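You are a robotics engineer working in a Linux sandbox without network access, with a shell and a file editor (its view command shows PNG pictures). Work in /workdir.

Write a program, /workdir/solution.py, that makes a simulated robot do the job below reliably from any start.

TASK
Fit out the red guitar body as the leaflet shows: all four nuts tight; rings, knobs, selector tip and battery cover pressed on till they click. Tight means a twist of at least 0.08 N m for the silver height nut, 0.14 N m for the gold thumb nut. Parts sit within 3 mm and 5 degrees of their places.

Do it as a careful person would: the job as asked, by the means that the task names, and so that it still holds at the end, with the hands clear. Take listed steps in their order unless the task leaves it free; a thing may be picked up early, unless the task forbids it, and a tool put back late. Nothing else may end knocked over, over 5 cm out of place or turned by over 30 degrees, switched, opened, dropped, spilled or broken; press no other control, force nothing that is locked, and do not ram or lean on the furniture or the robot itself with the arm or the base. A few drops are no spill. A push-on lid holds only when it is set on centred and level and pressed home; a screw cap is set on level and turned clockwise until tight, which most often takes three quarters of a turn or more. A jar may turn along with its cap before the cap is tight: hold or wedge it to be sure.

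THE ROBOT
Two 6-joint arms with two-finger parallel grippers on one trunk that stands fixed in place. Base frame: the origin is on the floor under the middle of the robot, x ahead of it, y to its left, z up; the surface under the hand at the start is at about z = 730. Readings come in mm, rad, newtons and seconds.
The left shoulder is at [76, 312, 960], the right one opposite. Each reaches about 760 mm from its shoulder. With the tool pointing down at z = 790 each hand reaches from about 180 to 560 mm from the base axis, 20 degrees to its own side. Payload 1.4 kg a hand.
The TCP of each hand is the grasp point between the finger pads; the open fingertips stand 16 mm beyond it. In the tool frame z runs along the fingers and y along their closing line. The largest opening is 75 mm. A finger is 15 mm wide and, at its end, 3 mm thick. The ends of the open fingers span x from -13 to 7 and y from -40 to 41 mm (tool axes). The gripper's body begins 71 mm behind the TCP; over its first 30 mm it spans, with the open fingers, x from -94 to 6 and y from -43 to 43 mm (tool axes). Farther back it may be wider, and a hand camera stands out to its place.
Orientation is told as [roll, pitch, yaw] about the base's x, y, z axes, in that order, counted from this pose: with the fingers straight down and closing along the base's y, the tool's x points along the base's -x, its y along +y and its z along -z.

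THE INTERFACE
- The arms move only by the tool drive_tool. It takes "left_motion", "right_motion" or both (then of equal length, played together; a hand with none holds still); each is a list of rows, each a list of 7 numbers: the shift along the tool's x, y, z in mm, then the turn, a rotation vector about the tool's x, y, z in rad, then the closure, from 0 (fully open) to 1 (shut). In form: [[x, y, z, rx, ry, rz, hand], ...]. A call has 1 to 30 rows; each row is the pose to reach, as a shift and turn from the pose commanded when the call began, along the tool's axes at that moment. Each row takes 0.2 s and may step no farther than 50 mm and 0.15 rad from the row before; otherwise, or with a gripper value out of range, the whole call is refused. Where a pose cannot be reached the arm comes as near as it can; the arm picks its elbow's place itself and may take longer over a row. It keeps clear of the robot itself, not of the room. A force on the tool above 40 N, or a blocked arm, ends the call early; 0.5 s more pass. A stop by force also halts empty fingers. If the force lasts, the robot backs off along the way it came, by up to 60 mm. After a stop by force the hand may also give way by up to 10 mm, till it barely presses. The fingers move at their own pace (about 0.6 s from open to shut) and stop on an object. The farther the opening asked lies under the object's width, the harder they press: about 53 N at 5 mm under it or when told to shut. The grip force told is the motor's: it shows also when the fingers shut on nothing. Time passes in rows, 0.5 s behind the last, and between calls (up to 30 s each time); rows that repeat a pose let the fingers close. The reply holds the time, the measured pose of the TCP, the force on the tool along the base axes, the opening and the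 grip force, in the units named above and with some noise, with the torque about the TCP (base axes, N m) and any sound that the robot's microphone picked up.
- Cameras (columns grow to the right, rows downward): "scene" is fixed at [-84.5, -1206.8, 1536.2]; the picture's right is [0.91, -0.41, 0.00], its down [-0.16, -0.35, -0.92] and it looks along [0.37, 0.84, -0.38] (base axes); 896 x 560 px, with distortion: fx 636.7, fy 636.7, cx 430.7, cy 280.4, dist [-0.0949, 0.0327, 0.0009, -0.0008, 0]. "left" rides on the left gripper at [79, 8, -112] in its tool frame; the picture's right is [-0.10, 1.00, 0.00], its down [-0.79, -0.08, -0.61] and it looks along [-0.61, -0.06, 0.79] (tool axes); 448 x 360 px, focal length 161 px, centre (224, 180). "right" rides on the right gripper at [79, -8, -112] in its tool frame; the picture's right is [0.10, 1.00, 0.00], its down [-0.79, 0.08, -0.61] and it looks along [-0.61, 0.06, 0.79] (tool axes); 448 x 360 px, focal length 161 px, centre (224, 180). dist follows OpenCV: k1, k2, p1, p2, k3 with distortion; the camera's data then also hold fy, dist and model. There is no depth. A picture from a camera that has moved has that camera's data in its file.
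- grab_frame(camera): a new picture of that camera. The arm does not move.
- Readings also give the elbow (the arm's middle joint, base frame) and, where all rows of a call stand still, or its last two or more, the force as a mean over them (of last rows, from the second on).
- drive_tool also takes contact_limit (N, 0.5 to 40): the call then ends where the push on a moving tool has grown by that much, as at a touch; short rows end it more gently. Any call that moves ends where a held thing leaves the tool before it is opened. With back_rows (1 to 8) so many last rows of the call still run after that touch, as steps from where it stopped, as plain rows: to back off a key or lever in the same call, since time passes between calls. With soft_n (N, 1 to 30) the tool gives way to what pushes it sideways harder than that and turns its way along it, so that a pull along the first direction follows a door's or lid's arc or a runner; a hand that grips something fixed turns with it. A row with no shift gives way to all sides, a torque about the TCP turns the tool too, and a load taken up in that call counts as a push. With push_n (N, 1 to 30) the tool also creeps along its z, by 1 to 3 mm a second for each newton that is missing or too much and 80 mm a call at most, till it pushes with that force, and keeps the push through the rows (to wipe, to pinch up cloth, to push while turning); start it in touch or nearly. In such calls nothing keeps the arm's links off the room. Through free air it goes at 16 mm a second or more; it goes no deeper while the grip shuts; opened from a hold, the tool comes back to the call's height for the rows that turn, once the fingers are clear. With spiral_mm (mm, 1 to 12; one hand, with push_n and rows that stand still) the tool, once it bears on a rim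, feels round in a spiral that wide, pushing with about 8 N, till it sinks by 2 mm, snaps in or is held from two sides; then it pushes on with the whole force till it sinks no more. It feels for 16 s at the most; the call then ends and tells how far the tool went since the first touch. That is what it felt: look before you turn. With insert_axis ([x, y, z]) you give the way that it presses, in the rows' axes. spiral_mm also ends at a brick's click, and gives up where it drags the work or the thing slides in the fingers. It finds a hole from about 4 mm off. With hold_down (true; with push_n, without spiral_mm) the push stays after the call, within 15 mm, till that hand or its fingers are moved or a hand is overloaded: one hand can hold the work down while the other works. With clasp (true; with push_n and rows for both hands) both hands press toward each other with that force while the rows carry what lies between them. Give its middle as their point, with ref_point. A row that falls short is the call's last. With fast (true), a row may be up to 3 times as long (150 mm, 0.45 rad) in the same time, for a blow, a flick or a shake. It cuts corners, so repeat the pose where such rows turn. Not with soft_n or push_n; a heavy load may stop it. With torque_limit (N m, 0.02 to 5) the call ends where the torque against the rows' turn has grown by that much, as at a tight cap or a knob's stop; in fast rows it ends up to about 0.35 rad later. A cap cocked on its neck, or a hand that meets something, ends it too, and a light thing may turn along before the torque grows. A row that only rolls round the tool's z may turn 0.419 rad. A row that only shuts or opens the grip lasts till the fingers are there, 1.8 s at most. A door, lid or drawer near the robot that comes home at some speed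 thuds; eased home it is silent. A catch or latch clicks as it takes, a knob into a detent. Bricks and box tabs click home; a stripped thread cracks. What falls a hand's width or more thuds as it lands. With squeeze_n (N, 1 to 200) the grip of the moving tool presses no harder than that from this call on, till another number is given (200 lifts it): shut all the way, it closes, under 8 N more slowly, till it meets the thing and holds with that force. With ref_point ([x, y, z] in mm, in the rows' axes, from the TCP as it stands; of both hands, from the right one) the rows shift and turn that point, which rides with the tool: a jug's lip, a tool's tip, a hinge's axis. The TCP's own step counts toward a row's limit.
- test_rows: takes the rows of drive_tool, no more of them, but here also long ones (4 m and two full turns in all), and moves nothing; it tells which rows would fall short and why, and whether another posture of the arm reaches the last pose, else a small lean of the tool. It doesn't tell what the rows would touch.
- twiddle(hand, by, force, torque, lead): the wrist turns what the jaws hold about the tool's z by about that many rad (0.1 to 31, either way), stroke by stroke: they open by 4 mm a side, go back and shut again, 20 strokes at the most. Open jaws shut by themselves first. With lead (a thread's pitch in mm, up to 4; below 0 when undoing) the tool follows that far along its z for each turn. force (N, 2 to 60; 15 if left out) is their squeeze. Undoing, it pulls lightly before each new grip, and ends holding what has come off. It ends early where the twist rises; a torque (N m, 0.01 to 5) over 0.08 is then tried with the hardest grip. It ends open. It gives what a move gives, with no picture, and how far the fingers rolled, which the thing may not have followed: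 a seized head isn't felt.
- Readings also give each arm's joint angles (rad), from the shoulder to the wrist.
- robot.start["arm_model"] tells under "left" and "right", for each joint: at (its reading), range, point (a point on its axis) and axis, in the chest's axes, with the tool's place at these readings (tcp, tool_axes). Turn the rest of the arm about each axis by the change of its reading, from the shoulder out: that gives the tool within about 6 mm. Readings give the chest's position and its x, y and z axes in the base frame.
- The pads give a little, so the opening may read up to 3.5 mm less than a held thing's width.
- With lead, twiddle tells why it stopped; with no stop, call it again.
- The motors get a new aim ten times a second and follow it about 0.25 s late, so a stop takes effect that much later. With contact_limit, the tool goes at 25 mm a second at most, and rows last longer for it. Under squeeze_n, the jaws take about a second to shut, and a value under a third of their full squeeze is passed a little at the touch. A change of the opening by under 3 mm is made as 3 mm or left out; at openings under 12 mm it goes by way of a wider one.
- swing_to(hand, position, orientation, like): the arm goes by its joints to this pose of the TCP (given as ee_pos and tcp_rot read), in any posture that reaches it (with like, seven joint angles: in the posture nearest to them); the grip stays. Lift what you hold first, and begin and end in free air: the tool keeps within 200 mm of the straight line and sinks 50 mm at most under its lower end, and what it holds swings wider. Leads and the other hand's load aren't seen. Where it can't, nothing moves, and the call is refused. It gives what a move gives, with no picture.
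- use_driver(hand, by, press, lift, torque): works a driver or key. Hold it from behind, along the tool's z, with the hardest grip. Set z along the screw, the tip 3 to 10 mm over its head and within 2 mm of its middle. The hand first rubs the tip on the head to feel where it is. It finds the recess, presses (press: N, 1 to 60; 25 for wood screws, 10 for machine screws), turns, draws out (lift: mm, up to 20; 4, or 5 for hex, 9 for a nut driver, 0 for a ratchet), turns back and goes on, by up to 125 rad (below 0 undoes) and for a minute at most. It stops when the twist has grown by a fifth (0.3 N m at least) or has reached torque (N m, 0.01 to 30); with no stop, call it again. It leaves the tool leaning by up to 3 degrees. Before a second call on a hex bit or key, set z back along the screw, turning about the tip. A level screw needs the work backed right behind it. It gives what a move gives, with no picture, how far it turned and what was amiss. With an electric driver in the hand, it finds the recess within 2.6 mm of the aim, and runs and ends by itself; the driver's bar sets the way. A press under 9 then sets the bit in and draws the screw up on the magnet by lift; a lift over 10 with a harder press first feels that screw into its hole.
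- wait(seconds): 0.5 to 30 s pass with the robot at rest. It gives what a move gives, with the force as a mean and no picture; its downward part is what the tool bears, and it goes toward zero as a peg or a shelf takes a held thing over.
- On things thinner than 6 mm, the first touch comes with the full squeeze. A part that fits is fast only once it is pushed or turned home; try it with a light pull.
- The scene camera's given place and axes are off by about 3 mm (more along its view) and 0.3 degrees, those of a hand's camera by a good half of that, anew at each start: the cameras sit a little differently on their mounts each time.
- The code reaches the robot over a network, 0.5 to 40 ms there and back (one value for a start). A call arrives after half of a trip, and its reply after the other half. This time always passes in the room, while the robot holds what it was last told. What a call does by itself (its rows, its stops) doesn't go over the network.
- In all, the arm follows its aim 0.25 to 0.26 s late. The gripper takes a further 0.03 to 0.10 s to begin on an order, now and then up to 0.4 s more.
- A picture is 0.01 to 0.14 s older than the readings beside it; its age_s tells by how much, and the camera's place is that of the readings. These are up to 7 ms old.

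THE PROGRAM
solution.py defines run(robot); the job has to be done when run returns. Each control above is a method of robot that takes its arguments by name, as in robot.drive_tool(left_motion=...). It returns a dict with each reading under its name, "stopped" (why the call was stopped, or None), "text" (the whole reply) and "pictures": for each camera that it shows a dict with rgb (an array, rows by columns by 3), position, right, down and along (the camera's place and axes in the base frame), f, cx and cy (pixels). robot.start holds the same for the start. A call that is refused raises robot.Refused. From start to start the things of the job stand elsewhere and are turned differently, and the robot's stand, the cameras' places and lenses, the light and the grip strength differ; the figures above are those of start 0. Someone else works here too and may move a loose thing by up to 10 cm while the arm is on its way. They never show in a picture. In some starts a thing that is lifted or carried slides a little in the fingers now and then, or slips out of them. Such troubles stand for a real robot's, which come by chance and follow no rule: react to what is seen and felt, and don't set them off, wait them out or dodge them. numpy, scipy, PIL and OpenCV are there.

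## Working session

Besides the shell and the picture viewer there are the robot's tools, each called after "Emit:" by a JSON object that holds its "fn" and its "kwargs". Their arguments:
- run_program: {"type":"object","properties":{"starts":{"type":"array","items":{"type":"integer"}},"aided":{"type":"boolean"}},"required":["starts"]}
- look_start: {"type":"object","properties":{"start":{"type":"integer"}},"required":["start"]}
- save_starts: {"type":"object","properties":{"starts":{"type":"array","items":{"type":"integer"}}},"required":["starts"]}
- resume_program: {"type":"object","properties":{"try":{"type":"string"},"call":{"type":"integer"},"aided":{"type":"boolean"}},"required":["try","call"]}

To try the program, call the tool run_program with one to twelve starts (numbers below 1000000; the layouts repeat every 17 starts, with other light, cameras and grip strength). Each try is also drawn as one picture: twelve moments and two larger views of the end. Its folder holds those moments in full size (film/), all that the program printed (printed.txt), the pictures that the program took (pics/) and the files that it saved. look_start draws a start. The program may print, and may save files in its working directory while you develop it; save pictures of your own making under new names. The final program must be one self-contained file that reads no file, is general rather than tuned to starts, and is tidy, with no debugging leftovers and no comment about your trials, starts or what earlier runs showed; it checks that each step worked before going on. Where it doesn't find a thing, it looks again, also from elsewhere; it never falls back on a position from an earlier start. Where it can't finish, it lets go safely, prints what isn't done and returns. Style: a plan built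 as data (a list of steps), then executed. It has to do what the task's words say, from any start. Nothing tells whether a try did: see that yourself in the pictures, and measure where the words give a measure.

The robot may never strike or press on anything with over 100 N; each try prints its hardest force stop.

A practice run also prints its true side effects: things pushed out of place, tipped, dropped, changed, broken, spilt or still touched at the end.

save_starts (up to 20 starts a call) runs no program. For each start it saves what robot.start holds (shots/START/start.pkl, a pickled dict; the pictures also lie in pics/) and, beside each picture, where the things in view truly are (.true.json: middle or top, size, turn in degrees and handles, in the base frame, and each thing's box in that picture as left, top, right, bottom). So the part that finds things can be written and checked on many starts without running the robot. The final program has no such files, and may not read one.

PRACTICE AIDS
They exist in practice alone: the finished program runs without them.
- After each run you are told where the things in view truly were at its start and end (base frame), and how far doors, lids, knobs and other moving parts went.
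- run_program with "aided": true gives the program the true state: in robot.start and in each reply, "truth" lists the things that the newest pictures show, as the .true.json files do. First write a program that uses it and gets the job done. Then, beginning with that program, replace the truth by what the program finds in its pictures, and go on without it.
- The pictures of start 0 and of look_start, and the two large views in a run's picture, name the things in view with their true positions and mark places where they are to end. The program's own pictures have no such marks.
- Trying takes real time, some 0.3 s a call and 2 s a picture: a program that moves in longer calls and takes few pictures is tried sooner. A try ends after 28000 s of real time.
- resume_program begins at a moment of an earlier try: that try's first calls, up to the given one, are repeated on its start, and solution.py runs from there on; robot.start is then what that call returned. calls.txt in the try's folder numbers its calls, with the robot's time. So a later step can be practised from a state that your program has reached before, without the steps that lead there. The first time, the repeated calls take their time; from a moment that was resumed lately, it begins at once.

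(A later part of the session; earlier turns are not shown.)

```bash
cd /workdir && cat dev/30_fit.py dev/40_arm.py dev/45_hand.py
```

```text
# ---------------------------------------------------------------- fitting shapes to pictures


class View:
    """A hand camera's picture, the camera's pose, and the things that hide parts of it."""

    def __init__(self, picture, pose, screens=()):
        self.rgb = np.ascontiguousarray(picture["rgb"])
        self.pixels = self.rgb.astype(np.float32)
        self.f = picture["f"]
        self.centre = np.array([picture["cx"], picture["cy"]]) - 0.5
        self.size = np.array(self.rgb.shape[1::-1])
        self.pose, self.screens, self.tensors = pose, list(screens), {}

    @property
    def eye(self):
        return self.pose[:3, 3]

    def labels(self):
        return recognise(self.rgb)

    def slopes(self, blur):
        """The structure tensor of the colours (xx, xy, yy), smoothed over so many pixels."""
        if blur not in self.tensors:
            dx, dy = (cv2.Sobel(self.pixels, -1, i, 1 - i, scale=0.125) for i in (1, 0))
            tensor = np.dstack([(dx * dx).sum(2), (dx * dy).sum(2), (dy * dy).sum(2)])
            size = np.sqrt(tensor[..., :1] + tensor[..., 2:])
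            ridge = (size / (cv2.dilate(size, np.ones((3, 3), np.uint8))[..., None] + 1e-3)) ** 2
            self.tensors[blur] = cv2.GaussianBlur(tensor * (ridge / (size + EDGE_STEP)) ** 2, (0, 0), blur)
        return self.tensors[blur]

    def move(self, change):
        """Correct the camera's pose, and with it that of the hand."""
        self.pose, self.tool = change @ self.pose, change @ self.tool
        self.screens = [(shape, change @ T) for shape, T in self.screens]

    def project(self, points):
        local = (points - self.eye) @ self.pose[:3, :3]
        depth = np.maximum(local[..., 2], 1.0)
        return local[..., :2] / depth[..., None] * self.f + self.centre, depth

    def rays(self, uv):
        xy = (np.asarray(uv, float) - self.centre) / self.f
        return unit(np.concatenate([xy, np.ones_like(xy[..., :1])], -1) @ self.pose[:3, :3].T)

    def shows(self, points, margin=2, screens=()):
        uv, depth = self.project(points)
        ok = (depth > 20) & (uv > margin).all(1) & (uv < self.size - 1 - margin).all(1)
        for shape, T in [*self.screens, *screens]:
            if ok.any():
                back = inv(T)
                ok[ok] = ~shape.blocks(apply(back, points[ok]), apply(back, self.eye))
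        return ok


def sample(image, uv, how=cv2.INTER_LINEAR):
    uv = uv.astype(np.float32)
    return cv2.remap(image, uv[..., 0], uv[..., 1], how, borderMode=cv2.BORDER_REPLICATE)


def edge_evidence(view, pieces, T, reach, screens=()):
    """Look across each visible model edge for colour steps.

    pieces are (shape, pose in the model's frame). Gives the edge points, the derivative of
    their offset (px) by the model's twist, their weights, and the offsets and strengths
    of the three best steps at each.
    """
    rows = []
    for shape, local in pieces:
        pose = T @ local
        e = shape.seen_from(apply(inv(pose), view.eye))
        rows.append(np.c_[apply(pose, e[:, :3]), e[:, 3:6] @ pose[:3, :3].T, e[:, 13:]])
    e = np.vstack(rows)
    e = e[view.shows(e[:, :3], 2, screens)]
    if len(e) < 3:
        return None
    points = e[:, :3]
    uv, depth = view.project(points)
    along = view.project(points + 0.1 * e[:, 3:6])[0] - uv
    weight = e[:, 6] * np.minimum(np.linalg.norm(along, axis=1) * 10, 1.5)
    along = unit(along)
    normal = np.c_[-along[:, 1], along[:, 0]]
    steps = np.arange(-reach - 1.5, reach + 1.6, 0.5)
    line = uv[:, None] + steps[:, None] * normal[:, None]
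    profile = sum(sample(view.pixels, line + s * along[:, None], cv2.INTER_CUBIC)
                  for s in (-0.8, 0, 0.8)) / 3
    change = profile[:, 3:] - profile[:, :-3]
    steps = (steps[3:] + steps[:-3]) / 2
    size = np.where(e[:, 7:] > 0, np.maximum(change[..., 0], 0) * 1.5, np.linalg.norm(change, axis=2))
    before, middle, after = size[:, :-2], size[:, 1:-1], size[:, 2:]
    peak = np.where((middle > before) & (middle >= after), middle, 0)
    offset = steps[1:-1] + 0.25 * np.clip((after - before) / (2 * middle - before - after + 1e-3), -1, 1)
    near_best = cv2.dilate(size, np.ones((1, 11), np.uint8))[:, 1:-1]
    strength = peak ** 2 / (peak ** 2 + 18 ** 2) * np.minimum(1.6 * peak / (near_best + 1e-3), 1) ** 2
    best = np.argsort(-strength * np.exp(-0.5 * (offset / reach) ** 2), 1)[:, :3]
    pull = np.c_[normal * view.f, -((uv - view.centre) * normal).sum(1)] / depth[:, None]
    pull = pull @ view.pose[:3, :3].T
    slope = np.c_[pull, cross(points - T[:3, 3], pull)]
    return points, slope, weight, np.take_along_axis(offset, best, 1), np.take_along_axis(strength, best, 1)


@dataclass
class Fit:
    pose: np.ndarray
    information: np.ndarray  # what the pictures alone tell of the pose
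    score: float = 0.0  # the share of the visible edges that were found
    amount: float = 0.0  # how much edge was visible


def fit(views, pieces, start, cov, reaches=(5, 3, 2), prior=None, screens=()):
    """Move a model from its start pose until its edges lie on those of the pictures."""
    if isinstance(pieces, Shape):
        pieces = [(pieces, np.eye(4))]
    prior = start if prior is None else prior
    stiffness = np.linalg.inv(cov)
    result = Fit(start, np.zeros((6, 6)))
    for reach in reaches:
        found = [edge_evidence(view, pieces, result.pose, reach, screens) for view in views]
        found = [f for f in found if f is not None]
        if not found:
            break
        _, slope, weight, offset, strength = (np.concatenate(part) for part in zip(*found))
        home, step = twist_to(result.pose, prior), np.zeros(6)
        for sigma in np.geomspace(0.55 * reach, max(0.2 * reach, 0.6), 6):
            match = strength * np.exp(-0.5 * ((offset - (slope @ step)[:, None]) / sigma) ** 2)
            share = match / (match.sum(1, keepdims=True) + 0.1)
            trust = weight / max(sigma, 0.8) ** 2
            information = slope.T @ (slope * (trust * share.sum(1))[:, None])
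            wish = slope.T @ (trust * (share * offset).sum(1))
            step = np.linalg.solve(information + stiffness, wish + stiffness @ home)
        match = strength * np.exp(-0.5 * ((offset - (slope @ step)[:, None]) / 0.7) ** 2)
        result = Fit(nudge(result.pose, step), information, weight @ match.max(1) / weight.sum(), weight.sum())
    return result


# ---------------------------------------------------------------- the arms

JOINTS = [0, 1, 3, 4, 5, 6]  # the readings of the six real joints
FRICTION = np.array([6, 25, 15, 12, 9, 10]) * 1e-3  # how far each joint trails its command


def read_pose(reply, side):
    roll, pitch, yaw = reply[side + "_tcp_rot"]
    return frame(reply[side + "_ee_pos"], rot(yaw * Z) @ rot(pitch * Y) @ rot(roll * X) @ DOWN)


class Chain:
    """The kinematics of one arm: a turning shoulder, three joints in one plane, and a wrist."""

    def __init__(self, start, side):
        model = start["arm_model"][side]
        self.low, self.high = np.array(model["range"])[JOINTS].T
        self.points = np.array(model["point"])[JOINTS] + start["chest position"]
        self.axes = unit(np.array(model["axis"])[JOINTS])
        self.tool = frame(np.add(model["tcp"], start["chest position"]), np.array(model["tool_axes"]).T)
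        self.tool, axes, self.points = self.links(-np.array(model["at"])[JOINTS])
        self.axes, self.tool[:3, :3] = axes.round(), self.tool[:3, :3].round()
        self.mirror, self.shoulder = -self.axes[0, 2], self.points[0]
        self.points[:, 1] = self.shoulder[1]
        self.points[4] = self.points[5] = self.points[3] + Z * (self.points[4, 2] - self.points[3, 2])
        self.wrist = apply(inv(self.tool), self.points[4]) * [1, 0, 1]
        self.tool[:3, 3] = self.points[4] - self.tool[:3, :3] @ self.wrist

    def links(self, q):
        """The tool's pose, and each joint's axis and place."""
        R, t, axes, points = np.eye(3), np.zeros(3), [], []
        for axis, point, turn in zip(self.axes, self.points, q):
            axes.append(R @ axis)
            points.append(R @ point + t)
            R = R @ rot(axis * turn)
            t = points[-1] - R @ point
        return frame(t, R) @ self.tool, np.array(axes), np.array(points)

    def forward(self, q):
        return self.links(q)[0]

    def jacobian(self, q, origin=None):
        T, axes, points = self.links(q)
        return np.vstack([cross(axes, (T[:3, 3] if origin is None else origin) - points).T, axes.T])

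    def inverse(self, T):
        """The joint angles for one pose or many; NaN where it is too far or too near."""
        offset, upper, fore, hand = np.diff(self.points[:5], axis=0)
        wrist = T[..., :3, :3] @ self.wrist + T[..., :3, 3] - self.shoulder
        azimuth = np.arctan2(wrist[..., 1], wrist[..., 0])
        c, s = np.cos(azimuth)[..., None], np.sin(azimuth)[..., None]
        out, side, up = c * T[..., 0, :3] + s * T[..., 1, :3], c * T[..., 1, :3] - s * T[..., 0, :3], T[..., 2, :3]
        pitch = np.arctan2(out[..., 2], up[..., 2]) % (2 * np.pi)
        swing = np.arccos(np.clip(-self.mirror * side[..., 2], -1, 1))
        u = np.cos(pitch)[..., None] * out - np.sin(pitch)[..., None] * up
        roll = self.mirror * np.arctan2(u[..., 1], u[..., 0])
        r = np.hypot(wrist[..., 0], wrist[..., 1]) - offset[0] - hand[2] * np.sin(pitch)
        z = wrist[..., 2] - offset[2] - hand[2] * np.cos(pitch)
        a, b = np.linalg.norm(upper), np.linalg.norm(fore)
        cosine = (r * r + z * z - a * a - b * b) / (2 * a * b)
        bend = np.arccos(np.where(np.abs(cosine) <= 1, cosine, np.nan))
        lift = np.arctan2(r, z) - np.arctan2(b * np.sin(bend), a + b * np.cos(bend))
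        elbow = bend - np.arctan2(fore[0], fore[2])
        return np.stack([-self.mirror * azimuth, lift, elbow, pitch - lift - elbow, swing, roll], -1)

    def room(self, q):
        """How far (rad) these angles stay from the joints' limits and from a straight elbow."""
        low = np.maximum(self.low, [-1.3, -9, 0.55, -9, 0.5, -9])
        high = np.minimum(self.high, [1.3, 9, 9, 9, 2.6, 9])
        return np.nan_to_num(np.minimum(q - low, high - q), nan=-1).min(-1)

    def gravity(self, q):
        """Roughly the weight's torque (N m) about each joint."""
        T, axes, points = self.links(q)
        masses = [(1.3, points[2], 2), (1.0, points[3], 3), (0.9, apply(T, [-44, 0, -125]), 6)]
        return sum(-0.00981 * m * cross(axes, p - points)[:, 2] * (np.arange(6) < n) for m, p, n in masses)


def camera_pose(picture):
    axes = np.c_[picture["right"], picture["down"], picture["along"]]
    return frame(picture["position"], rot(rotvec(axes)))


class Geometry:
    """Where a hand and its camera truly are over the guitar body, given what the motors read.

    The unknowns are the pose of the robot's base, each joint's offset and sag, the first
    joint's play and the tool's seat. They are learnt from sightings of the body and the board.
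    """

    SPREAD = np.r_[0.01, [0.03] * 2, [0.05] * 3, 0.002, 0.002, 0.008, 0.01, 0.1, [0.3] * 3, [0.002] * 3]
    USUAL = np.r_[np.zeros(6), 0.001, 0, 0.01, 0.02, -0.5, np.zeros(6)]
    BASE_SPREAD = np.array([30, 30, 3, 0.01, 0.01, 0.1])

    def __init__(self, start, side):
        self.chain = Chain(start, side)
        self.mount = inv(read_pose(start, side)) @ camera_pose(start["pictures"][side])
        self.reset(frame([0, 0, BODY_Z]))

    def reset(self, body):
        """Start anew from a rough pose of the body in the base frame."""
        self.body, self.rough, self.errors, self.sightings = body, body, self.USUAL.copy(), []
        self.cov = np.diag(np.r_[self.BASE_SPREAD, self.SPREAD] ** 2)

    def basis(self, q, lag=0.0):
        return np.c_[np.eye(6), np.diag(self.chain.gravity(q))[:, 1:5], np.eye(6)[:, 0] * lag]

    def seat(self):
        return frame(self.errors[11:14], rot(self.errors[14:]))

    def tool(self, q, lag=0.0):
        return inv(self.body) @ self.chain.forward(q + self.basis(q, lag) @ self.errors[:11]) @ self.seat()

    def rough_joints(self, goals):
        """About the readings for each of these tool poses."""
        return self.chain.inverse(self.body @ goals) - self.errors[:6]

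    def joints(self, goal):
        """The readings at which the tool is truly at the goal."""
        q = self.chain.inverse(self.body @ goal @ inv(self.seat()))
        return q - self.basis(q - self.errors[:6]) @ self.errors[:11] if np.isfinite(q).all() else q

    def slope(self, q, lag, origin):
        """How the unknowns shift and turn a frame at this origin that rides with the hand."""
        basis, T = self.basis(q, lag), self.tool(q, lag)
        back = np.kron(np.eye(2), self.body[:3, :3].T)
        joints = back @ self.chain.jacobian(q + basis @ self.errors[:11], apply(self.body, origin))
        seat = carry(T[:3, 3], origin) @ np.kron(np.eye(2), T[:3, :3])
        wobble = joints * [8e-4, 8e-4, 8e-4, 2e-3, 2e-3, 2e-3]
        return np.c_[-carry(np.zeros(3), origin) @ back, joints @ basis, seat], wobble @ wobble.T + spread(0.2, 5e-4)

    def doubt(self, q, lag, origin=np.zeros(3)):
        """The covariance of where the hand's camera sees a frame at the origin."""
        J, noise = self.slope(q, lag, origin)
        return J @ self.cov @ J.T + noise

    def learn(self, q, lag, camera, result):
        """Take in a fit of the body to a picture that was taken to be from this camera pose."""
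        noise = self.slope(q, lag, np.zeros(3))[1]
        weight = result.information @ np.linalg.inv(np.eye(6) + noise @ result.information)
        self.sightings.append((q, lag, inv(camera) @ result.pose, weight))
        stiffness = np.r_[self.BASE_SPREAD, self.SPREAD] ** -2
        for _ in range(2):
            A = np.diag(stiffness)
            b = stiffness * np.r_[twist_to(self.body, self.rough), self.USUAL - self.errors]
            for q, lag, seen, weight in self.sightings:
                miss = twist_to(np.eye(4), self.tool(q, lag) @ self.mount @ seen)
                J = self.slope(q, lag, np.zeros(3))[0]
                weight = weight / max(1, miss @ weight @ miss / 12) ** 0.5
                A, b = A + J.T @ weight @ J, b - J.T @ weight @ miss
            self.cov = np.linalg.inv(A)
            step = self.cov @ b
            self.body, self.errors = nudge(self.body, step[:6]), self.errors + step[6:]

    def fit_mount(self, pictures, width):
        """Find the camera's place on the hand from the outline of the open fingers."""
        pieces = [(shape.outline_only(), T) for shape, T in hand_pieces(width)[:2]]
        views = [View(picture, self.mount) for picture in pictures]
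        result = fit(views, pieces, np.eye(4), spread(1.7, 0.002), (7, 5, 3, 2))
        if result.score > 0.5:
            self.mount = inv(result.pose) @ self.mount


# ---------------------------------------------------------------- driving a hand

SAFE_Z = 56.0  # over the body's top face, nothing of the job stands this high
PARKED = np.array([-0.75, 0.05, 1.75, 1.35, 1.57, 0.0])
SHAKE = FRICTION * [1, 1, -1, 1, 1, 1]
USUAL_TRIM = np.array([0, -3, -3, 0, 0, 0]) * 1e-3
STIFFNESS = np.array([80, 80, 80, 10, 10, 10]) * 1e3  # N mm per rad
HAND_CORNERS = np.array([[x, y, z] for x, z in ((7, 16), (-6, 16), (-94, -71), (100, -100)) for y in (-40, 40)], float)


class Trouble(Exception):
    """A step did not go as it should."""


class Hand:
    """One arm with its gripper and camera. Poses are the true ones, in the guitar body's frame."""

    def __init__(self, robot, side):
        self.robot, self.side = robot, side
        self.geometry = Geometry(robot.start, side)
        self.chain, self.given_mount = self.geometry.chain, self.geometry.mount
        self.opening, self.load, self.hold = FULL_OPENING, None, None
        self.clicks = 0
        self.take(robot.start)
        self.aim, self.trim = self.q, USUAL_TRIM

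    def take(self, reply):
        self.reply = reply
        self.q = self.chain.inverse(read_pose(reply, self.side))
        self.width = reply[self.side + "_width"]
        self.listen(reply)

    def listen(self, reply):
        self.clicks += bool(re.search("heard:.*(snap|click)", reply.get("text", "")))
        note(tag="text", text=extra(reply.get("text", "")))

    @property
    def lag(self):
        return float(np.clip(self.aim[0] - self.q[0], -0.008, 0.008))

    @property
    def pose(self):
        return self.geometry.tool(self.q, self.lag)

    def joints(self, goal):
        q = self.geometry.joints(goal)
        if self.chain.room(q) < -0.03:
            raise Trouble("out of reach")
        return q

    def play(self, path, **options):
        """Run through these joint angles, one a row. False if the robot stopped on the way."""
        closure = 1 - self.opening / FULL_OPENING
        for i in range(0, len(path), 24):
            back = inv(self.chain.forward(self.aim))
            steps = [back @ self.chain.forward(q) for q in path[i:i + 24]]
            rows = [[*T[:3, 3].tolist(), *rotvec(T[:3, :3]).tolist(), closure] for T in steps]
            self.take(self.robot.drive_tool(**{self.side + "_motion": rows}, **options))
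            self.aim = path[i + len(rows) - 1]
            if self.reply["stopped"] or "out of reach" in self.reply["text"]:
                self.relax()
                return False
        return True

    def relax(self):
        """Command the pose that the hand is in, so that it presses on nothing."""
        self.aim, side = self.q, self.side
        with contextlib.suppress(self.robot.Refused):
            self.take(self.robot.swing_to(hand=side, position=self.reply[side + "_ee_pos"],
                                          orientation=self.reply[side + "_tcp_rot"],
                                          like=self.reply[side + "_joint angles"]))

    def grip(self, opening, **options):
        self.opening = float(np.clip(opening, 0, FULL_OPENING))
        return self.play([self.aim], **options)

    def paced(self, path, step=40.0, turn=0.11):
        """Rows along a path of joint angles from the present aim, with a gentle start and end."""
        path = np.array([self.aim, *path])
        poses = [self.chain.forward(q) for q in path]
        moves = np.array([twist_to(a, b) for a, b in zip(poses, poses[1:])])
        cost = np.maximum(np.linalg.norm(moves[:, :3], axis=1) / step, np.linalg.norm(moves[:, 3:], axis=1) / turn)
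        done = np.r_[0, np.cumsum(cost + 1e-6)]
        n = int(np.ceil(done[-1])) + 1
        share = np.cumsum(np.minimum(np.minimum(np.arange(n) + 0.5, n - 0.5 - np.arange(n)), 1))
        return list(np.array([np.interp(share / share[-1] * done[-1], done, column) for column in path.T]).T)

    def line(self, start, goal, n=6):
        twist = twist_to(start, goal)
        return [self.joints(nudge(start, twist * t)) for t in np.linspace(0, 1, n + 1)[1:]]

    def lowest(self, T):
        points = HAND_CORNERS if self.load is None else np.vstack([HAND_CORNERS, apply(self.hold, self.load.kind.corners)])
        return apply(T, points)[:, 2].min()

    def travel(self, goal, rest=2):
        """Go through free air, high over the work; the goal is a pose or joint angles."""
        end = goal if goal.ndim == 1 else self.joints(goal)
        poses = [self.geometry.tool(q) for q in np.linspace(self.aim, end, 13)]
        floor = SAFE_Z if np.linalg.norm(twist_to(poses[0], poses[-1]) * [1, 1, 0, 60, 60, 60]) > 30 else -np.inf
        path = [self.geometry.joints(raised(T, max(0, floor - self.lowest(T)))) for T in poses]
        path = [q for q in path if self.chain.room(q) > -0.05]
        if not self.play(self.paced(path + [end]) + [end] * rest):
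            raise Trouble("the arm met something on its way")

    def glide(self, goal, force=None, shake=1.0, step=5.0):
        """Go straight to a pose, leading each joint by its friction, and shake the joints to rest on it."""
        start = self.pose
        way = twist_to(start, goal)
        n = int(np.ceil(max(np.linalg.norm(way[:3]) / step, np.linalg.norm(way[3:]) / 0.06)))
        line = np.array([self.q, *self.line(start, goal, n)])
        path = list(line[1:] + FRICTION * np.clip(np.diff(line, axis=0) * n / 0.002, -1, 1))
        if shake:
            path += [line[-1] + shake * s * SHAKE for s in np.repeat([1.1, -1.0, 0.9, -0.8], 2)] + [line[-1]]
        lead = self.trim + (0 if force is None else self.strain(force))
        if not self.play(self.in_rows([q + lead for q in path + path[-1:] * (0 if shake else 2)])):
            raise Trouble("the hand met something")
        return twist_to(goal, self.pose)

    def settle(self, goal, within=0.8, step=10.0):
        """Come to rest on a pose in free air, learning what the joints fall short by."""
        for i in range(4):
            miss = self.glide(goal, shake=1.3 if i else 1.1, step=step)
            self.trim = np.clip(self.trim + 0.6 * (self.joints(goal) - self.q), -FRICTION, FRICTION)
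            if np.linalg.norm(miss[:3] * [1, 1, 0.5]) < within:
                break

    def rates(self):
        """How the TCP moves with each joint."""
        return self.geometry.body[:3, :3].T @ self.chain.jacobian(self.q)[:3]

    def dip(self, depth):
        """Go down (or up) a little by the shoulder alone, which alone keeps its line in spite of the friction."""
        turn, aim = -depth / self.rates()[2, 1], self.aim.copy()
        aim[1] = self.q[1] + self.trim[1] + np.sign(turn) * FRICTION[1]
        if not self.play([aim + share * turn * np.eye(6)[1] for share in (0, 0.33, 0.67, 1)]):
            raise Trouble("the hand met something")

    def over(self, goal, height):
        """The pose from which a dip by this height ends on the goal."""
        way = self.rates()[:, 1]
        return frame(goal[:3, 3] + way * height / way[2], goal[:3, :3])

    def circle(self, start, centre, turn, force=0.0, **options):
        """Turn the tool about the upright line through the centre, from the start pose."""
        n = int(np.ceil(abs(turn) / 0.11))
        about = [frame(centre, rot(t * Z)) @ frame(-centre) for t in np.linspace(0, turn, n + 1)]
        line = np.array([self.joints(T @ start) for T in about])
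        path = line + FRICTION * np.clip(np.gradient(line, axis=0) / 0.004, -1, 1) + self.trim
        if force:
            path += [self.strain(-force * Z, apply(inv(start), centre), q) for q in line]
        return self.play(self.in_rows(path), **options)

    def wiggle(self, force=2.0, size=3.0, rows=12):
        """Push down with the shoulder and the elbow, and stir the wrist so that the load slides into a hole."""
        strain = self.strain(-force * Z)
        aim = self.q + self.trim + strain + FRICTION * np.sign(strain) * [0, 1, 0, 0, 0, 0]
        turns = np.arange(rows) * np.pi / 2.5
        stir = size * np.sin(np.linspace(0.5, np.pi, rows))[:, None] ** 0.5 * FRICTION
        stir *= np.c_[np.zeros((rows, 3)), np.cos(turns), np.sin(turns), 0.7 * np.cos(1.6 * turns)]
        self.play(self.in_rows(aim + stir))

    def strain(self, force, point=None, q=None):
        """How far each joint's command has to lead so that a point of the tool pushes with this force."""
        q = self.q if q is None else q
        point = point if point is not None else np.zeros(3) if self.load is None else self.hold[:3, 3]
        jacobian = self.chain.jacobian(q, apply(self.chain.forward(q), point))[:3]
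        return jacobian.T @ (self.geometry.body[:3, :3] @ force) / STIFFNESS

    def press(self, force, point=None):
        """Push straight down with a force that grows and fades."""
        rest, strain = self.q + self.trim, self.strain(-force * Z, point)
        if self.play(self.in_rows([rest + strain * s for s in (*np.linspace(0, 1, 7)[1:], 1, 1)])):
            say(f"    press {force} {reading(self)}")
            self.play(self.in_rows([rest + strain * s for s in (0.7, 0.35, 0, 0)]))

    def in_rows(self, path):
        """The path, with steps that are too long for a row cut up."""
        rows, last = [], self.aim
        for q in path:
            move = twist_to(self.chain.forward(last), self.chain.forward(q))
            n = int(max(np.linalg.norm(move[:3]) / 42, np.linalg.norm(move[3:]) / 0.13)) + 1
            rows += list(np.linspace(last, q, n + 1)[1:])
            last = q
        return rows

    def look(self):
        reply = self.robot.grab_frame(camera=self.side)
        picture = reply["pictures"][self.side]
        self.listen(reply)
        self.q = self.chain.inverse(camera_pose(picture) @ inv(self.given_mount))
        T = self.pose
        view = View(picture, T @ self.geometry.mount, [(shape, T @ local) for shape, local in hand_pieces(self.width)])
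        view.picture, view.tool, view.q, view.lag = picture, T, self.q, self.lag
        return view

    def gaze(self, target, distance, tilt, turn=0.0, lean=0.0):
        """The tool pose from which the camera sees the target clear of the fingers."""
        out = target - apply(inv(self.geometry.body), self.chain.shoulder)
        R = rot(np.arctan2(out[1], out[0]) * Z) @ rot(lean * X) @ rot(-tilt * Y) @ rot(turn * Z) @ DOWN
        return frame(target - R @ (self.geometry.mount[:3, 3] + distance * unit(np.array([-0.17, 0, 1]))), R)

    def reachable_gaze(self, target, distance, tilt=0.0, turn=0.0, lean=0.0, floor=SAFE_Z):
        """The gaze nearest to the one asked that the arm can take, or None."""
        for more in (0, 0.15, -0.15, 0.3, -0.3, 0.45, 0.6, 0.75):
            for farther in (0, 25, 50, 80):
                T = self.gaze(target, distance + farther, tilt + more, turn, lean)
                if self.chain.room(self.geometry.rough_joints(T)) > 0.08 and self.lowest(T) > floor:
                    return T
        return None
```

```bash
cd /workdir && cat dev/50_body.py dev/55_plan.py dev/60_see.py
```

```text
# ---------------------------------------------------------------- finding the guitar body


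def spot_body(view):
    """The pose of the red body's outline in a picture, in the frame of the camera's pose."""
    cell, half = 4.0, 52
    rgb = view.pixels
    red = np.where((rgb[..., 0] > 1.7 * rgb[..., 1:].max(2)) & (rgb[..., 0] > 45), 1, -1).astype(np.float32)
    xs, ys = np.meshgrid(np.arange(50, 1000, cell), np.arange(-550, 550, cell))
    ground = np.stack([xs, ys, np.full_like(xs, BODY_Z)], -1)
    plan = sample(red, view.project(ground)[0]) * view.shows(ground.reshape(-1, 3)).reshape(xs.shape)
    best = (0, None)
    for yaw in np.arange(72) * np.pi / 36:
        outline = (OUTLINE @ rot(yaw * Z)[:2, :2].T / cell + half).round().astype(np.int32)
        stencil = cv2.polylines(np.zeros((2 * half + 1,) * 2, np.float32), [outline], True, -1, 9)
        match = cv2.matchTemplate(plan.astype(np.float32), cv2.fillPoly(stencil, [outline], 1), cv2.TM_CCORR)
        _, score, _, (i, j) = cv2.minMaxLoc(match)
        if score / np.abs(stencil).sum() > best[0]:
            best = (score / np.abs(stencil).sum(), frame(ground[j + half, i + half], rot(yaw * Z)))
    return best[1] if best[0] > 0.3 else None


def learn_from(hand, view, marks):
    """Fit the body's marks to a picture, let the arm learn from it, and put the view right."""
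    geometry = hand.geometry
    cov = geometry.doubt(view.q, view.lag)
    starts = [np.eye(4)]
    if not geometry.sightings:
        starts = [frame([x, y, 0], rot(yaw * Z)) for x in (-12, 0, 12) for y in (-12, 0, 12) for yaw in (-0.07, 0, 0.07)]
    reaches = (8, 6, 4, 3, 2) if len(geometry.sightings) < 6 else (4, 3, 2)
    result = max((fit([view], marks, T, cov, reaches, np.eye(4)) for T in starts), key=lambda r: r.score * r.amount)
    if result.score < 0.55 or result.amount < (20 if geometry.sightings else 90):
        return False
    geometry.learn(view.q, view.lag, view.pose, result)
    view.move(geometry.tool(view.q, view.lag) @ inv(view.tool))
    view.move(inv(fit([view], marks, np.eye(4), geometry.doubt(view.q, view.lag), (3, 2)).pose))
    return True


def find_body(hand, marks):
    """Look for the body from one place after another, until its pockets are made out."""
    geometry, views = hand.geometry, []
    for x, y, distance in ((510, 0, 330), (510, 0, 260), (500, 150, 330), (500, -150, 330), (400, 0, 380), (620, 0, 380)):
        geometry.reset(frame([0, 0, BODY_Z]))
        goal = hand.reachable_gaze(np.array([x, y, 0.0]), distance, 0.3)
        if goal is None:
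            continue
        hand.travel(goal, 4)
        view = hand.look()
        view.move(geometry.body)
        body = spot_body(view)
        if body is not None:
            geometry.reset(body)
            hand.travel(hand.reachable_gaze(np.array([-20.0, 0, 0]), 240, 0.3), 4)
            if learn_from(hand, hand.look(), marks):
                return
    raise Trouble("the guitar body was not found")


# ---------------------------------------------------------------- planning grasps

PEGS = [(-180, 10), (-145, -120), (2, -97), (88, -114)]
STANDS = [(247, -45, 16, 0), (322, -50, 8, 0)]  # x, y, radius, top
STOPS = [(330, 0), (350, 120), (350, -120), (400, 230), (400, -230), (430, 340), (430, -340)]  # in the base frame
NEAREST = 295.0  # nothing is set down nearer to the robot than this
TRUNK_X = 165.0  # the hands stay farther ahead than this
MOVE_COST = 5.0
NUT_ROOM = 6.0  # how far each finger stands off a nut between strokes


class Ground:
    """The height of whatever the hand must keep off, as a map."""

    CELL, CORNER, SIZE = 1.5, np.array([-690.0, -480.0]), (920, 560)

    def __init__(self, parts):
        self.map = np.full(self.SIZE[::-1], TABLE_Z - BODY_Z, np.float32)
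        self.add(BOARD, BOARD_Z - BODY_Z)
        self.add(OUTLINE, 0)
        for x, y, r, top in [(x, y, 8, -12) for x, y in PEGS] + STANDS:
            self.add(circle(r, x, y), top)
        for y in range(185, 300, 10):
            self.add(rectangle(640, 200, 20, y + 100), (y - 195) * 3.0)
        for shape, T in [(POSTS, np.eye(4))] + [(part.kind.shape, part.pose) for part in parts]:
            for body in shape.solids:
                points = apply(T, body.corners)
                self.add(cv2.convexHull(points[:, :2].astype(np.float32))[:, 0], points[:, 2].max())
        self.eroded = cv2.erode(self.map, np.ones((3, 3), np.uint8))
        self.maps = np.array([cv2.dilate(self.map, cv2.getStructuringElement(cv2.MORPH_ELLIPSE, (n, n))) + margin
                              for n, margin in ((13, 3.0), (3, 0.8))])

    def cells(self, xy):
        return np.clip(((xy - self.CORNER) / self.CELL).round(), 0, np.subtract(self.SIZE, 1)).astype(np.int32)

    def add(self, outline, top):
        cells = self.cells(outline)
        (i, j), (k, m) = cells.min(0), cells.max(0) + 1
        window = self.map[j:m, i:k]
        inside = cv2.fillPoly(np.zeros(window.shape, np.uint8), [cells - [i, j]], 1) > 0
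        window[inside] = np.maximum(window[inside], top)

    def height(self, xy):
        cells = self.cells(xy)
        return self.map[cells[..., 1], cells[..., 0]]

    def floor(self, xy):
        """The height that surely bears a thing at these places."""
        cells = self.cells(xy)
        return self.eroded[cells[..., 1], cells[..., 0]]

    def clearance(self, poses, width, body):
        """How far each pose of a hand that is open so wide stays above everything; -inf at the trunk."""
        points = hand_at(width) @ poses[:, :3, :3].transpose(0, 2, 1) + poses[:, None, :3, 3]
        cells = self.cells(points[..., :2])
        above = (points[..., 2] - self.maps[HAND_TIP.astype(int), cells[..., 1], cells[..., 0]]).min(1)
        return np.where((points @ body[0, :3]).min(1) + body[0, 3] > TRUNK_X, above, -np.inf)

    def rests(self, kind, body):
        """Poses in which a part could be set down on the bench, clear of other things and near the robot."""
        kernel = np.ones((3, 3), np.uint8)
        flat = (cv2.dilate(self.map, kernel) == cv2.erode(self.map, kernel)) & (self.map <= BOARD_Z - BODY_Z)
        room = cv2.distanceTransform(flat.astype(np.uint8), cv2.DIST_L2, 3) * self.CELL
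        xy = np.stack(np.meshgrid(*[np.arange(0, n, 4) for n in self.SIZE]), -1).reshape(-1, 2) * self.CELL + self.CORNER
        ahead = apply(body, at_height(xy, 0))[:, :2]
        worth = np.where(ahead[:, 0] > NEAREST, 4 * np.minimum(room[::4, ::4].ravel(), kind.radius + 30), -np.inf)
        for i in {(worth - np.linalg.norm(ahead - anchor, axis=1)).argmax() for anchor in STOPS}:
            for up in kind.rests:
                for yaw in np.arange(1 if kind.round and up[2] else 8) * np.pi / (8 if up[2] else 4):
                    pose = resting(kind, rot(yaw * Z) @ turn_onto(up, Z), np.r_[xy[i], self.height(xy[i])])
                    cells = self.cells(apply(pose, kind.shape.edges[:, :3])[:, :2])
                    if room[cells[:, 1], cells[:, 0]].min() > 5:
                        yield pose


def pose_costs(hand, ground, poses, width, opening, drop=0.0, spare=0.06):
    """What speaks against each tool pose (inf if it can't be taken), and how much higher it has to stay."""
    shape, T = poses.shape[:-2], poses.reshape(-1, 4, 4)
    width, opening = (np.broadcast_to(w, shape).ravel() for w in (width, opening))
    cost, lift = np.full(len(T), np.inf), np.zeros(len(T))
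    cant, tilt = np.abs(T[:, 2, 1]), np.arccos(np.clip(-T[:, 2, 2], -1, 1))
    i = np.flatnonzero((cant < 0.6) & (tilt < 1.25))
    room = np.min([hand.chain.room(hand.geometry.rough_joints(frame(z * Z) @ T[i])) for z in (0, 45)], 0)
    i, room = i[room > spare], room[room > spare]
    clear = np.min([ground.clearance(T[i], w[i], hand.geometry.body) for w in (width, opening)], 0)
    lift[i] = np.maximum(-clear, 0)
    total = 0.06 / np.minimum(room, 0.3) + 1.5 * tilt[i] ** 2 + 6 * cant[i] ** 2 + 0.3 * lift[i]
    cost[i] = np.where(lift[i] <= drop, total + 0.3 / (1 + np.abs(clear)), np.inf)
    return cost.reshape(shape), lift.reshape(shape)


def squared(kind, pose):
    """The same pose, but a round part is spun so that its y lies level."""
    if not kind.round or abs(pose[2, 2]) > 0.9999:
        return pose
    y = unit(cross(Z, pose[:3, 2]))
    return frame(pose[:3, 3], np.c_[cross(y, pose[:3, 2]), y, pose[:3, 2]])


def grasp_costs(hands, ground, kind, pose, drop=0.0):
    """The cost of each hand's each grasp of a part at this pose, and the tool's pose for it."""
    g = kind.grasps
    T = (squared(kind, pose) @ kind.alike)[:, None] @ g.poses
    cost = np.array([pose_costs(hand, ground, T, g.width, g.opening, drop)[0] for hand in hands])
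    return cost.min(1), T[cost.argmin(1), np.arange(len(g.cost))]


@dataclass
class Move:
    """One pick and place: the hand, the tool's pose at the part, the pinch, and where the part goes."""
    hand: "Hand"
    tool: np.ndarray
    pinch: Pinch
    target: np.ndarray
    final: bool
    cost: float


def plan_move(hands, ground, part, goal, drop, taker=None, move_cost=MOVE_COST, stage=False):
    """The first move of the cheapest way to bring a part to its goal, with stops on the bench if need be."""
    kind, g = part.kind, part.kind.grasps
    take, tools = grasp_costs(hands, ground, kind, part.pose)
    take = take + g.cost + [[0 if taker in (None, hand) else 3] for hand in hands]
    leaning = np.arccos(np.clip(-g.poses[:, 2, 2] if not kind.two_sided else np.abs(g.poses[:, 2, 2]), -1, 1))
    onward = np.where(g.final, 1.5 * grasp_costs(hands, ground, kind, goal, drop)[0] + g.cost + 8 * leaning ** 2, np.inf)
    ways = [(take + onward + (np.inf if stage or not part.upright else 0), None)]
    stops = []
    if ways[0][0].min() > move_cost + 3:
        for pose in ground.rests(kind, hands[0].geometry.body):
            cost = grasp_costs(hands, ground, kind, pose)[0]
            aslant = np.min([cost[:, like] + 0.4 * abs(step) for step, like in kind.toppled.items()], 0)
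            stops.append((pose, cost + g.cost, aslant if pose[2, 2] > 0.9 else cost + 3))
        between = np.full_like(onward, np.inf)
        for _ in range(4 if stops else 0):
            totals = np.array([put + (again + (np.minimum(onward, between) if pose[2, 2] > 0.9 else between)).min()
                               for pose, again, put in stops]) + move_cost
            between = totals.min(0)
            ways.append((take + between, totals.argmin(0)))
    cost, which = min(ways, key=lambda way: way[0].min())
    if not np.isfinite(cost.min()):
        return None
    h, j = np.unravel_index(cost.argmin(), cost.shape)
    target = goal if which is None else stops[which[h, j]][0]
    return Move(hands[h], tools[h, j], kind.pinches[g.pinch[j]], target, which is None, cost.min())


def plan_stroke(hands, ground, nut):
    """The hand, the tool's first pose and the angle of the best stroke that turns a nut clockwise."""
    g, best = nut.kind.grasps, (np.inf, None)
    tools = (frame(nut.place) @ nut.kind.alike[:ROUND])[::-1, None] @ g.poses
    for hand in hands:
        cost = pose_costs(hand, ground, tools, g.width, g.width + 2 * NUT_ROOM, spare=0.08)[0]
        worst = cost
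        for steps in range(1, ROUND // 2 + 1):
            worst = np.maximum(worst, np.roll(cost, -steps, 0))
            total = worst + 1.5 * g.cost + 12 / steps
            if total.min() < best[0]:
                best = (total.min(), (hand, tools[np.unravel_index(total.argmin(), total.shape)], 2 * np.pi * steps / ROUND))
    return best[1]


# ---------------------------------------------------------------- recognising and locating the parts

NET_WIDTHS = (20, 32, 40, 40)
NET_DOWN, NET_UP = (1, 2, 2, 1), (0, 1, 1)  # the residual layers at each level
RANDOM = np.random.default_rng(0)


def recognise(rgb):
    """Label a picture at half its size with a small U-shaped convolutional net.

    The channels are the chance of each kind of part, that of any part, and how far up
    its own axis (0 to 1) the part's visible surface is.
    """
    stream = io.BytesIO(zlib.decompress(base64.b85decode("".join(NET_WEIGHTS.split()))))

    def layer(x, n, size=1):
        scale, bias = np.frombuffer(stream.read(4 * n), "<f2").reshape(2, n).astype(np.float32)
        weights = np.frombuffer(stream.read(size * size * x.shape[2] * n), np.int8).reshape(size, size, -1, n) * scale
        padded = np.pad(x, [(size // 2,) * 2] * 2 + [(0, 0)])
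        return bias + sum(padded[i:i + len(x), j:j + x.shape[1]] @ weights[i, j] for i, j in np.ndindex(size, size))

    def residual(x, times):
        for _ in range(times):
            x = x + np.maximum(layer(x, x.shape[2], 3), 0)
        return x

    x = np.sqrt(np.pad(rgb, [(0, -n % 16) for n in rgb.shape[:2]] + [(0, 0)], "edge") / np.float32(255)) * 4 - 2.4
    levels = []
    for n, times in zip(NET_WIDTHS, NET_DOWN):
        x = np.concatenate([x[i::2, j::2] for i, j in np.ndindex(2, 2)], 2)
        x = residual(np.maximum(layer(x, n, 1 if levels else 3), 0), times)
        levels.append(x)
    for skip, times in zip(levels[-2::-1], NET_UP):
        x = residual(skip + layer(x, skip.shape[2]).repeat(2, 0).repeat(2, 1), times)
    x = layer(x, len(KINDS) + 2)[:rgb.shape[0] // 2, :rgb.shape[1] // 2]
    odds = np.exp(x[..., :-1] - x[..., :-1].max(2, keepdims=True))
    chance = odds[..., 1:] / odds.sum(2, keepdims=True)
    return np.dstack([chance, chance.sum(2), x[..., -1]])


class Chart:
    """How strongly each kind of part has been seen on each spot of the bench; near and new pictures count most."""

    CELL = 4.0

    def __init__(self, ground, body):
        axes = [np.arange(a, a + n * ground.CELL, self.CELL) for a, n in zip(ground.CORNER, ground.SIZE)]
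        self.xy = np.stack(np.meshgrid(*axes), -1)
        self.height = ground.height(self.xy)
        self.bench = (self.height < 1) & (self.xy @ body[0, :2] + body[0, 3] > TRUNK_X + 40)
        self.seen = np.zeros((*self.height.shape, len(KINDS)), np.float32)
        self.weight = np.zeros(self.height.shape, np.float32)

    def add(self, view, screens):
        points = np.dstack([self.xy, self.height + 7])
        distance = np.linalg.norm(points - view.eye, axis=2)
        ok = self.bench & (distance < np.minimum(480, 2.8 * (view.eye[2] - self.height)))
        ok[ok] = view.shows(points[ok], 4, screens)
        weight = (200 / distance[ok]) ** 4
        self.weight[ok] = np.minimum(self.weight[ok], 0.6) + weight
        i, j = np.clip(view.project(points[ok])[0] / 2, 0, view.size / 2 - 1).astype(int).T
        self.seen[ok] += (weight / self.weight[ok])[:, None] * (view.labels[j, i, :len(KINDS)] - self.seen[ok])

    def forget(self, kind, place, radius):
        near = np.linalg.norm(self.xy - place[:2], axis=2) < radius
        self.seen[near, KINDS.index(kind)], self.weight[near] = 0, np.minimum(self.weight[near], 0.1)

    def spots(self, kind, taken, n):
        """The n likeliest places of this kind, away from those that are taken."""
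        sigma = 0.5 * kind.radius + 3
        mass = cv2.GaussianBlur(self.seen[..., KINDS.index(kind)], (0, 0), sigma / self.CELL)
        mass *= 2 * np.pi * (sigma ** 2 + 0.25 * kind.radius ** 2) / kind.area
        found = []
        for i in range(len(taken) + n):
            peak = np.unravel_index(mass.argmax(), mass.shape)
            spot = taken[i][:2] if i < len(taken) else self.xy[peak]
            if i >= len(taken) and mass[peak] > 0.1:
                found.append(np.r_[spot, self.height[peak]])
            mass[np.linalg.norm(self.xy - spot, axis=2) < kind.radius + 14] = 0
        return found


class Likeness:
    """How well a part at given poses matches some pictures: their labels (up to 1) and their edges (as much again)."""

    def __init__(self, kind, views, place):
        self.kind, self.looks = kind, []
        z = kind.skin[:, 2]
        self.level = np.abs(z) / kind.top if kind.two_sided else (z - kind.bottom) / (kind.top - kind.bottom)
        for view in views:
            labels = view.labels
            own, other = labels[..., KINDS.index(kind)], labels[..., -2] - labels[..., KINDS.index(kind)]
            uv = np.stack(np.meshgrid(*[np.arange(0.5, n, 2) for n in view.size]), -1)
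            middle, depth = view.project(place)
            near = np.linalg.norm(uv - middle, axis=2) < (1.5 * kind.radius + 30) * view.f / depth
            rays, clear = view.rays(uv[near]), np.zeros(own.shape, np.float32)
            beyond = view.eye + rays * ((place[2] + 1 - view.eye[2]) / np.minimum(rays[:, 2], -0.05))[:, None]
            clear[near] = view.shows(beyond, 0, [(BODY, np.eye(4))])
            gain = 2 * own + other - 1
            labels = np.dstack([np.where(clear > 0, gain, 0.6 * np.maximum(gain, 0)), own, labels[..., -1], clear])
            self.looks.append((view, labels, np.linalg.norm(view.eye - place) ** -2))

    def __call__(self, R, p, blur=None):
        total = sum(weight * (self.filling(view, labels, R, p) + (self.edges(view, labels, R, p, blur) if blur else 0))
                    for view, labels, weight in self.looks)
        return total / sum(weight for _, _, weight in self.looks)

    def filling(self, view, labels, R, p):
        kind = self.kind
        points = kind.skin @ R.transpose(0, 2, 1) + p[:, None]
        area = np.maximum((unit(view.eye - p)[:, None] @ R)[:, 0] @ kind.facing.T, 0) / kind.area
        uv = view.project(points)[0]
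        gain, own, level, _ = sample(labels, uv / 2 - 0.25).transpose(2, 0, 1)
        area *= in_sight(view, points, uv)
        return (area * (gain - LEVEL * own * np.abs(level - self.level))).sum(1)

    def edges(self, view, labels, R, p, blur):
        eye = ((view.eye - p)[:, None] @ R)[:, 0]
        e = self.kind.shape.edges
        seen = self.kind.edge_sights[(unit(eye) @ SIGHTS.T).argmax(1)]
        sight = unit(eye[:, None] - e[:, :3])
        f1, f2 = (sight * e[:, 6:9]).sum(-1), (sight * e[:, 9:12]).sum(-1)
        seen = seen & np.where(e[:, 12] > 0, f1 * f2 < 0, np.maximum(f1, f2) > 0.12)
        i, j = np.nonzero(seen)
        points = (R[i] @ e[j, :3, None])[..., 0] + p[i]
        uv = view.project(points)[0]
        along = view.project(points + 0.1 * (R[i] @ e[j, 3:6, None])[..., 0])[0] - uv
        weight = e[j, 13] * np.linalg.norm(along, axis=1) * in_sight(view, points, uv)
        weight *= sample_list(labels, uv / 2 - 0.25)[:, 3]
        xx, xy, yy = sample_list(view.slopes(blur), uv).T
        dx, dy = unit(along).T
        step = np.maximum(xx * dy * dy - 2 * xy * dx * dy + yy * dx * dx - 0.5 * (xx * dx * dx + 2 * xy * dx * dy + yy * dy * dy), 0)
        found = np.sqrt(step)
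        usual = self.kind.edge_length * view.f / np.linalg.norm(view.eye - p, axis=1) * 0.1
        return EDGE * np.bincount(i, weight * (found - EDGE_BASE), len(R)) / usual


LEVEL, EDGE, EDGE_BASE, EDGE_STEP = 1.2, 2.0, 0.3, 12.0


def sample_list(image, uv):
    padded = np.pad(uv, [(0, -len(uv) % 256), (0, 0)])
    return sample(image, padded.reshape(-1, 256, 2)).reshape(len(padded), -1)[:len(uv)] if len(uv) else np.zeros((0, image.shape[2]))


def in_sight(view, points, uv):
    """Which of these points lie in the picture and not behind the board's edge."""
    share = np.clip((BOARD_Z - BODY_Z - points[..., 2:]) / (view.eye[2] - points[..., 2:]), 0, 1)
    crossing = points[..., :2] + share * (view.eye[:2] - points[..., :2])
    behind = (share[..., 0] > 0.005) & ((crossing > BOARD.min(0)) & (crossing < BOARD.max(0))).all(-1)
    return ((uv > 0) & (uv < view.size)).all(-1) & ~behind


def evolve(value, R, p, shift, turn, blurs, size=60, along=False):
    """A random search for the pose of the highest value, from these poses, in ever smaller steps.

    shift and turn are the first steps' sizes along each axis, or their directions if along is set.
    """
    for i, blur in enumerate(blurs):
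        best = np.argsort(-value(R, p, blur))[np.arange(size) % 5]
        step = RANDOM.normal(size=(size, 6)) * 0.72 ** i * (np.arange(size) >= 5)[:, None]
        step = step[:, [0, 0, 0, 3, 3, 3]] if along else step
        R, p = Rotation.from_rotvec(step[:, 3:] * turn).as_matrix() @ R[best], p[best] + step[:, :3] * shift
    values = value(R, p, blurs[-1])
    return frame(p[values.argmax()], R[values.argmax()])


def locate(kind, views, ground, spot, leaning=True):
    """How well the pictures show a part near a spot, and its pose there: flat, or leaning on something."""
    likeness = Likeness(kind, views, spot)
    feet = np.vstack([kind.corners, kind.skin[::3]])

    def gaps(R, p):
        points = feet @ R.transpose(0, 2, 1) + p[:, None]
        return points[..., 2] - ground.floor(points[..., :2])

    def standing(R, p, blur):
        p[:, 2] -= gaps(R, p).min(1)
        return likeness(R, p, blur)

    def free(R, p, blur):
        gap = gaps(R, p)
        return likeness(R, p, blur) - 0.04 * np.maximum(gap.min(1), 0) + 0.4 * np.minimum(gap + 0.5, 0).mean(1)

    def rated(pose, unlikely=0.0):
        R, p = pose[None, :3, :3], pose[None, :3, 3]
        gap = gaps(R, p)[0]
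        borne = apply(pose, feet[gap < max(gap.min(), 0) + 1.5])[:, :2].astype(np.float32)
        tipping = -cv2.pointPolygonTest(cv2.convexHull(borne), pose[:2, 3].tolist(), True)
        return free(R, p, 0.5)[0] - np.clip(0.03 * (tipping - 1), 0, 0.15) - unlikely, pose

    found = []
    for up in kind.lies:
        for quarter in range(1 if kind.round and abs(up[2]) == 1 else 4 if kind.round else 2):
            R = np.array([rot(yaw * Z) @ turn_onto(up, Z) for yaw in (quarter + np.arange(200) / 200) * np.pi / 2])
            p = spot + RANDOM.normal(size=(len(R), 3)) * (5 + 0.1 * kind.radius)
            found.append(rated(evolve(standing, R, p, 3.0, 0.25 * Z, (None, None, None, 1.2, 1.2, 0.5, 0.5, 0.5))))
    flat = sorted(found, key=lambda entry: -entry[0])
    for (_, pose), toward in itertools.product(flat[:2 * leaning], (X, Y, -X, -Y)):
        slant = RANDOM.uniform(0.3, 1.0, (300, 1)) ** (1 + kind.radius / 25)
        R = Rotation.from_rotvec(slant * (toward + RANDOM.normal(size=(300, 3)) * 0.3)).as_matrix() @ pose[:3, :3]
        pose = evolve(free, R, pose[:3, 3] + RANDOM.normal(size=(300, 3)) * 3, 2.0, 3.5 / kind.radius, (None, None, 1.2, 1.2, 1.2))
        pose = fit(views, kind.shape, pose, spread([2, 2, 1.2], 0.15), (3, 2, 2)).pose
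        found.append(rated(pose, 0.06))
    return max(found, key=lambda entry: entry[0])
```

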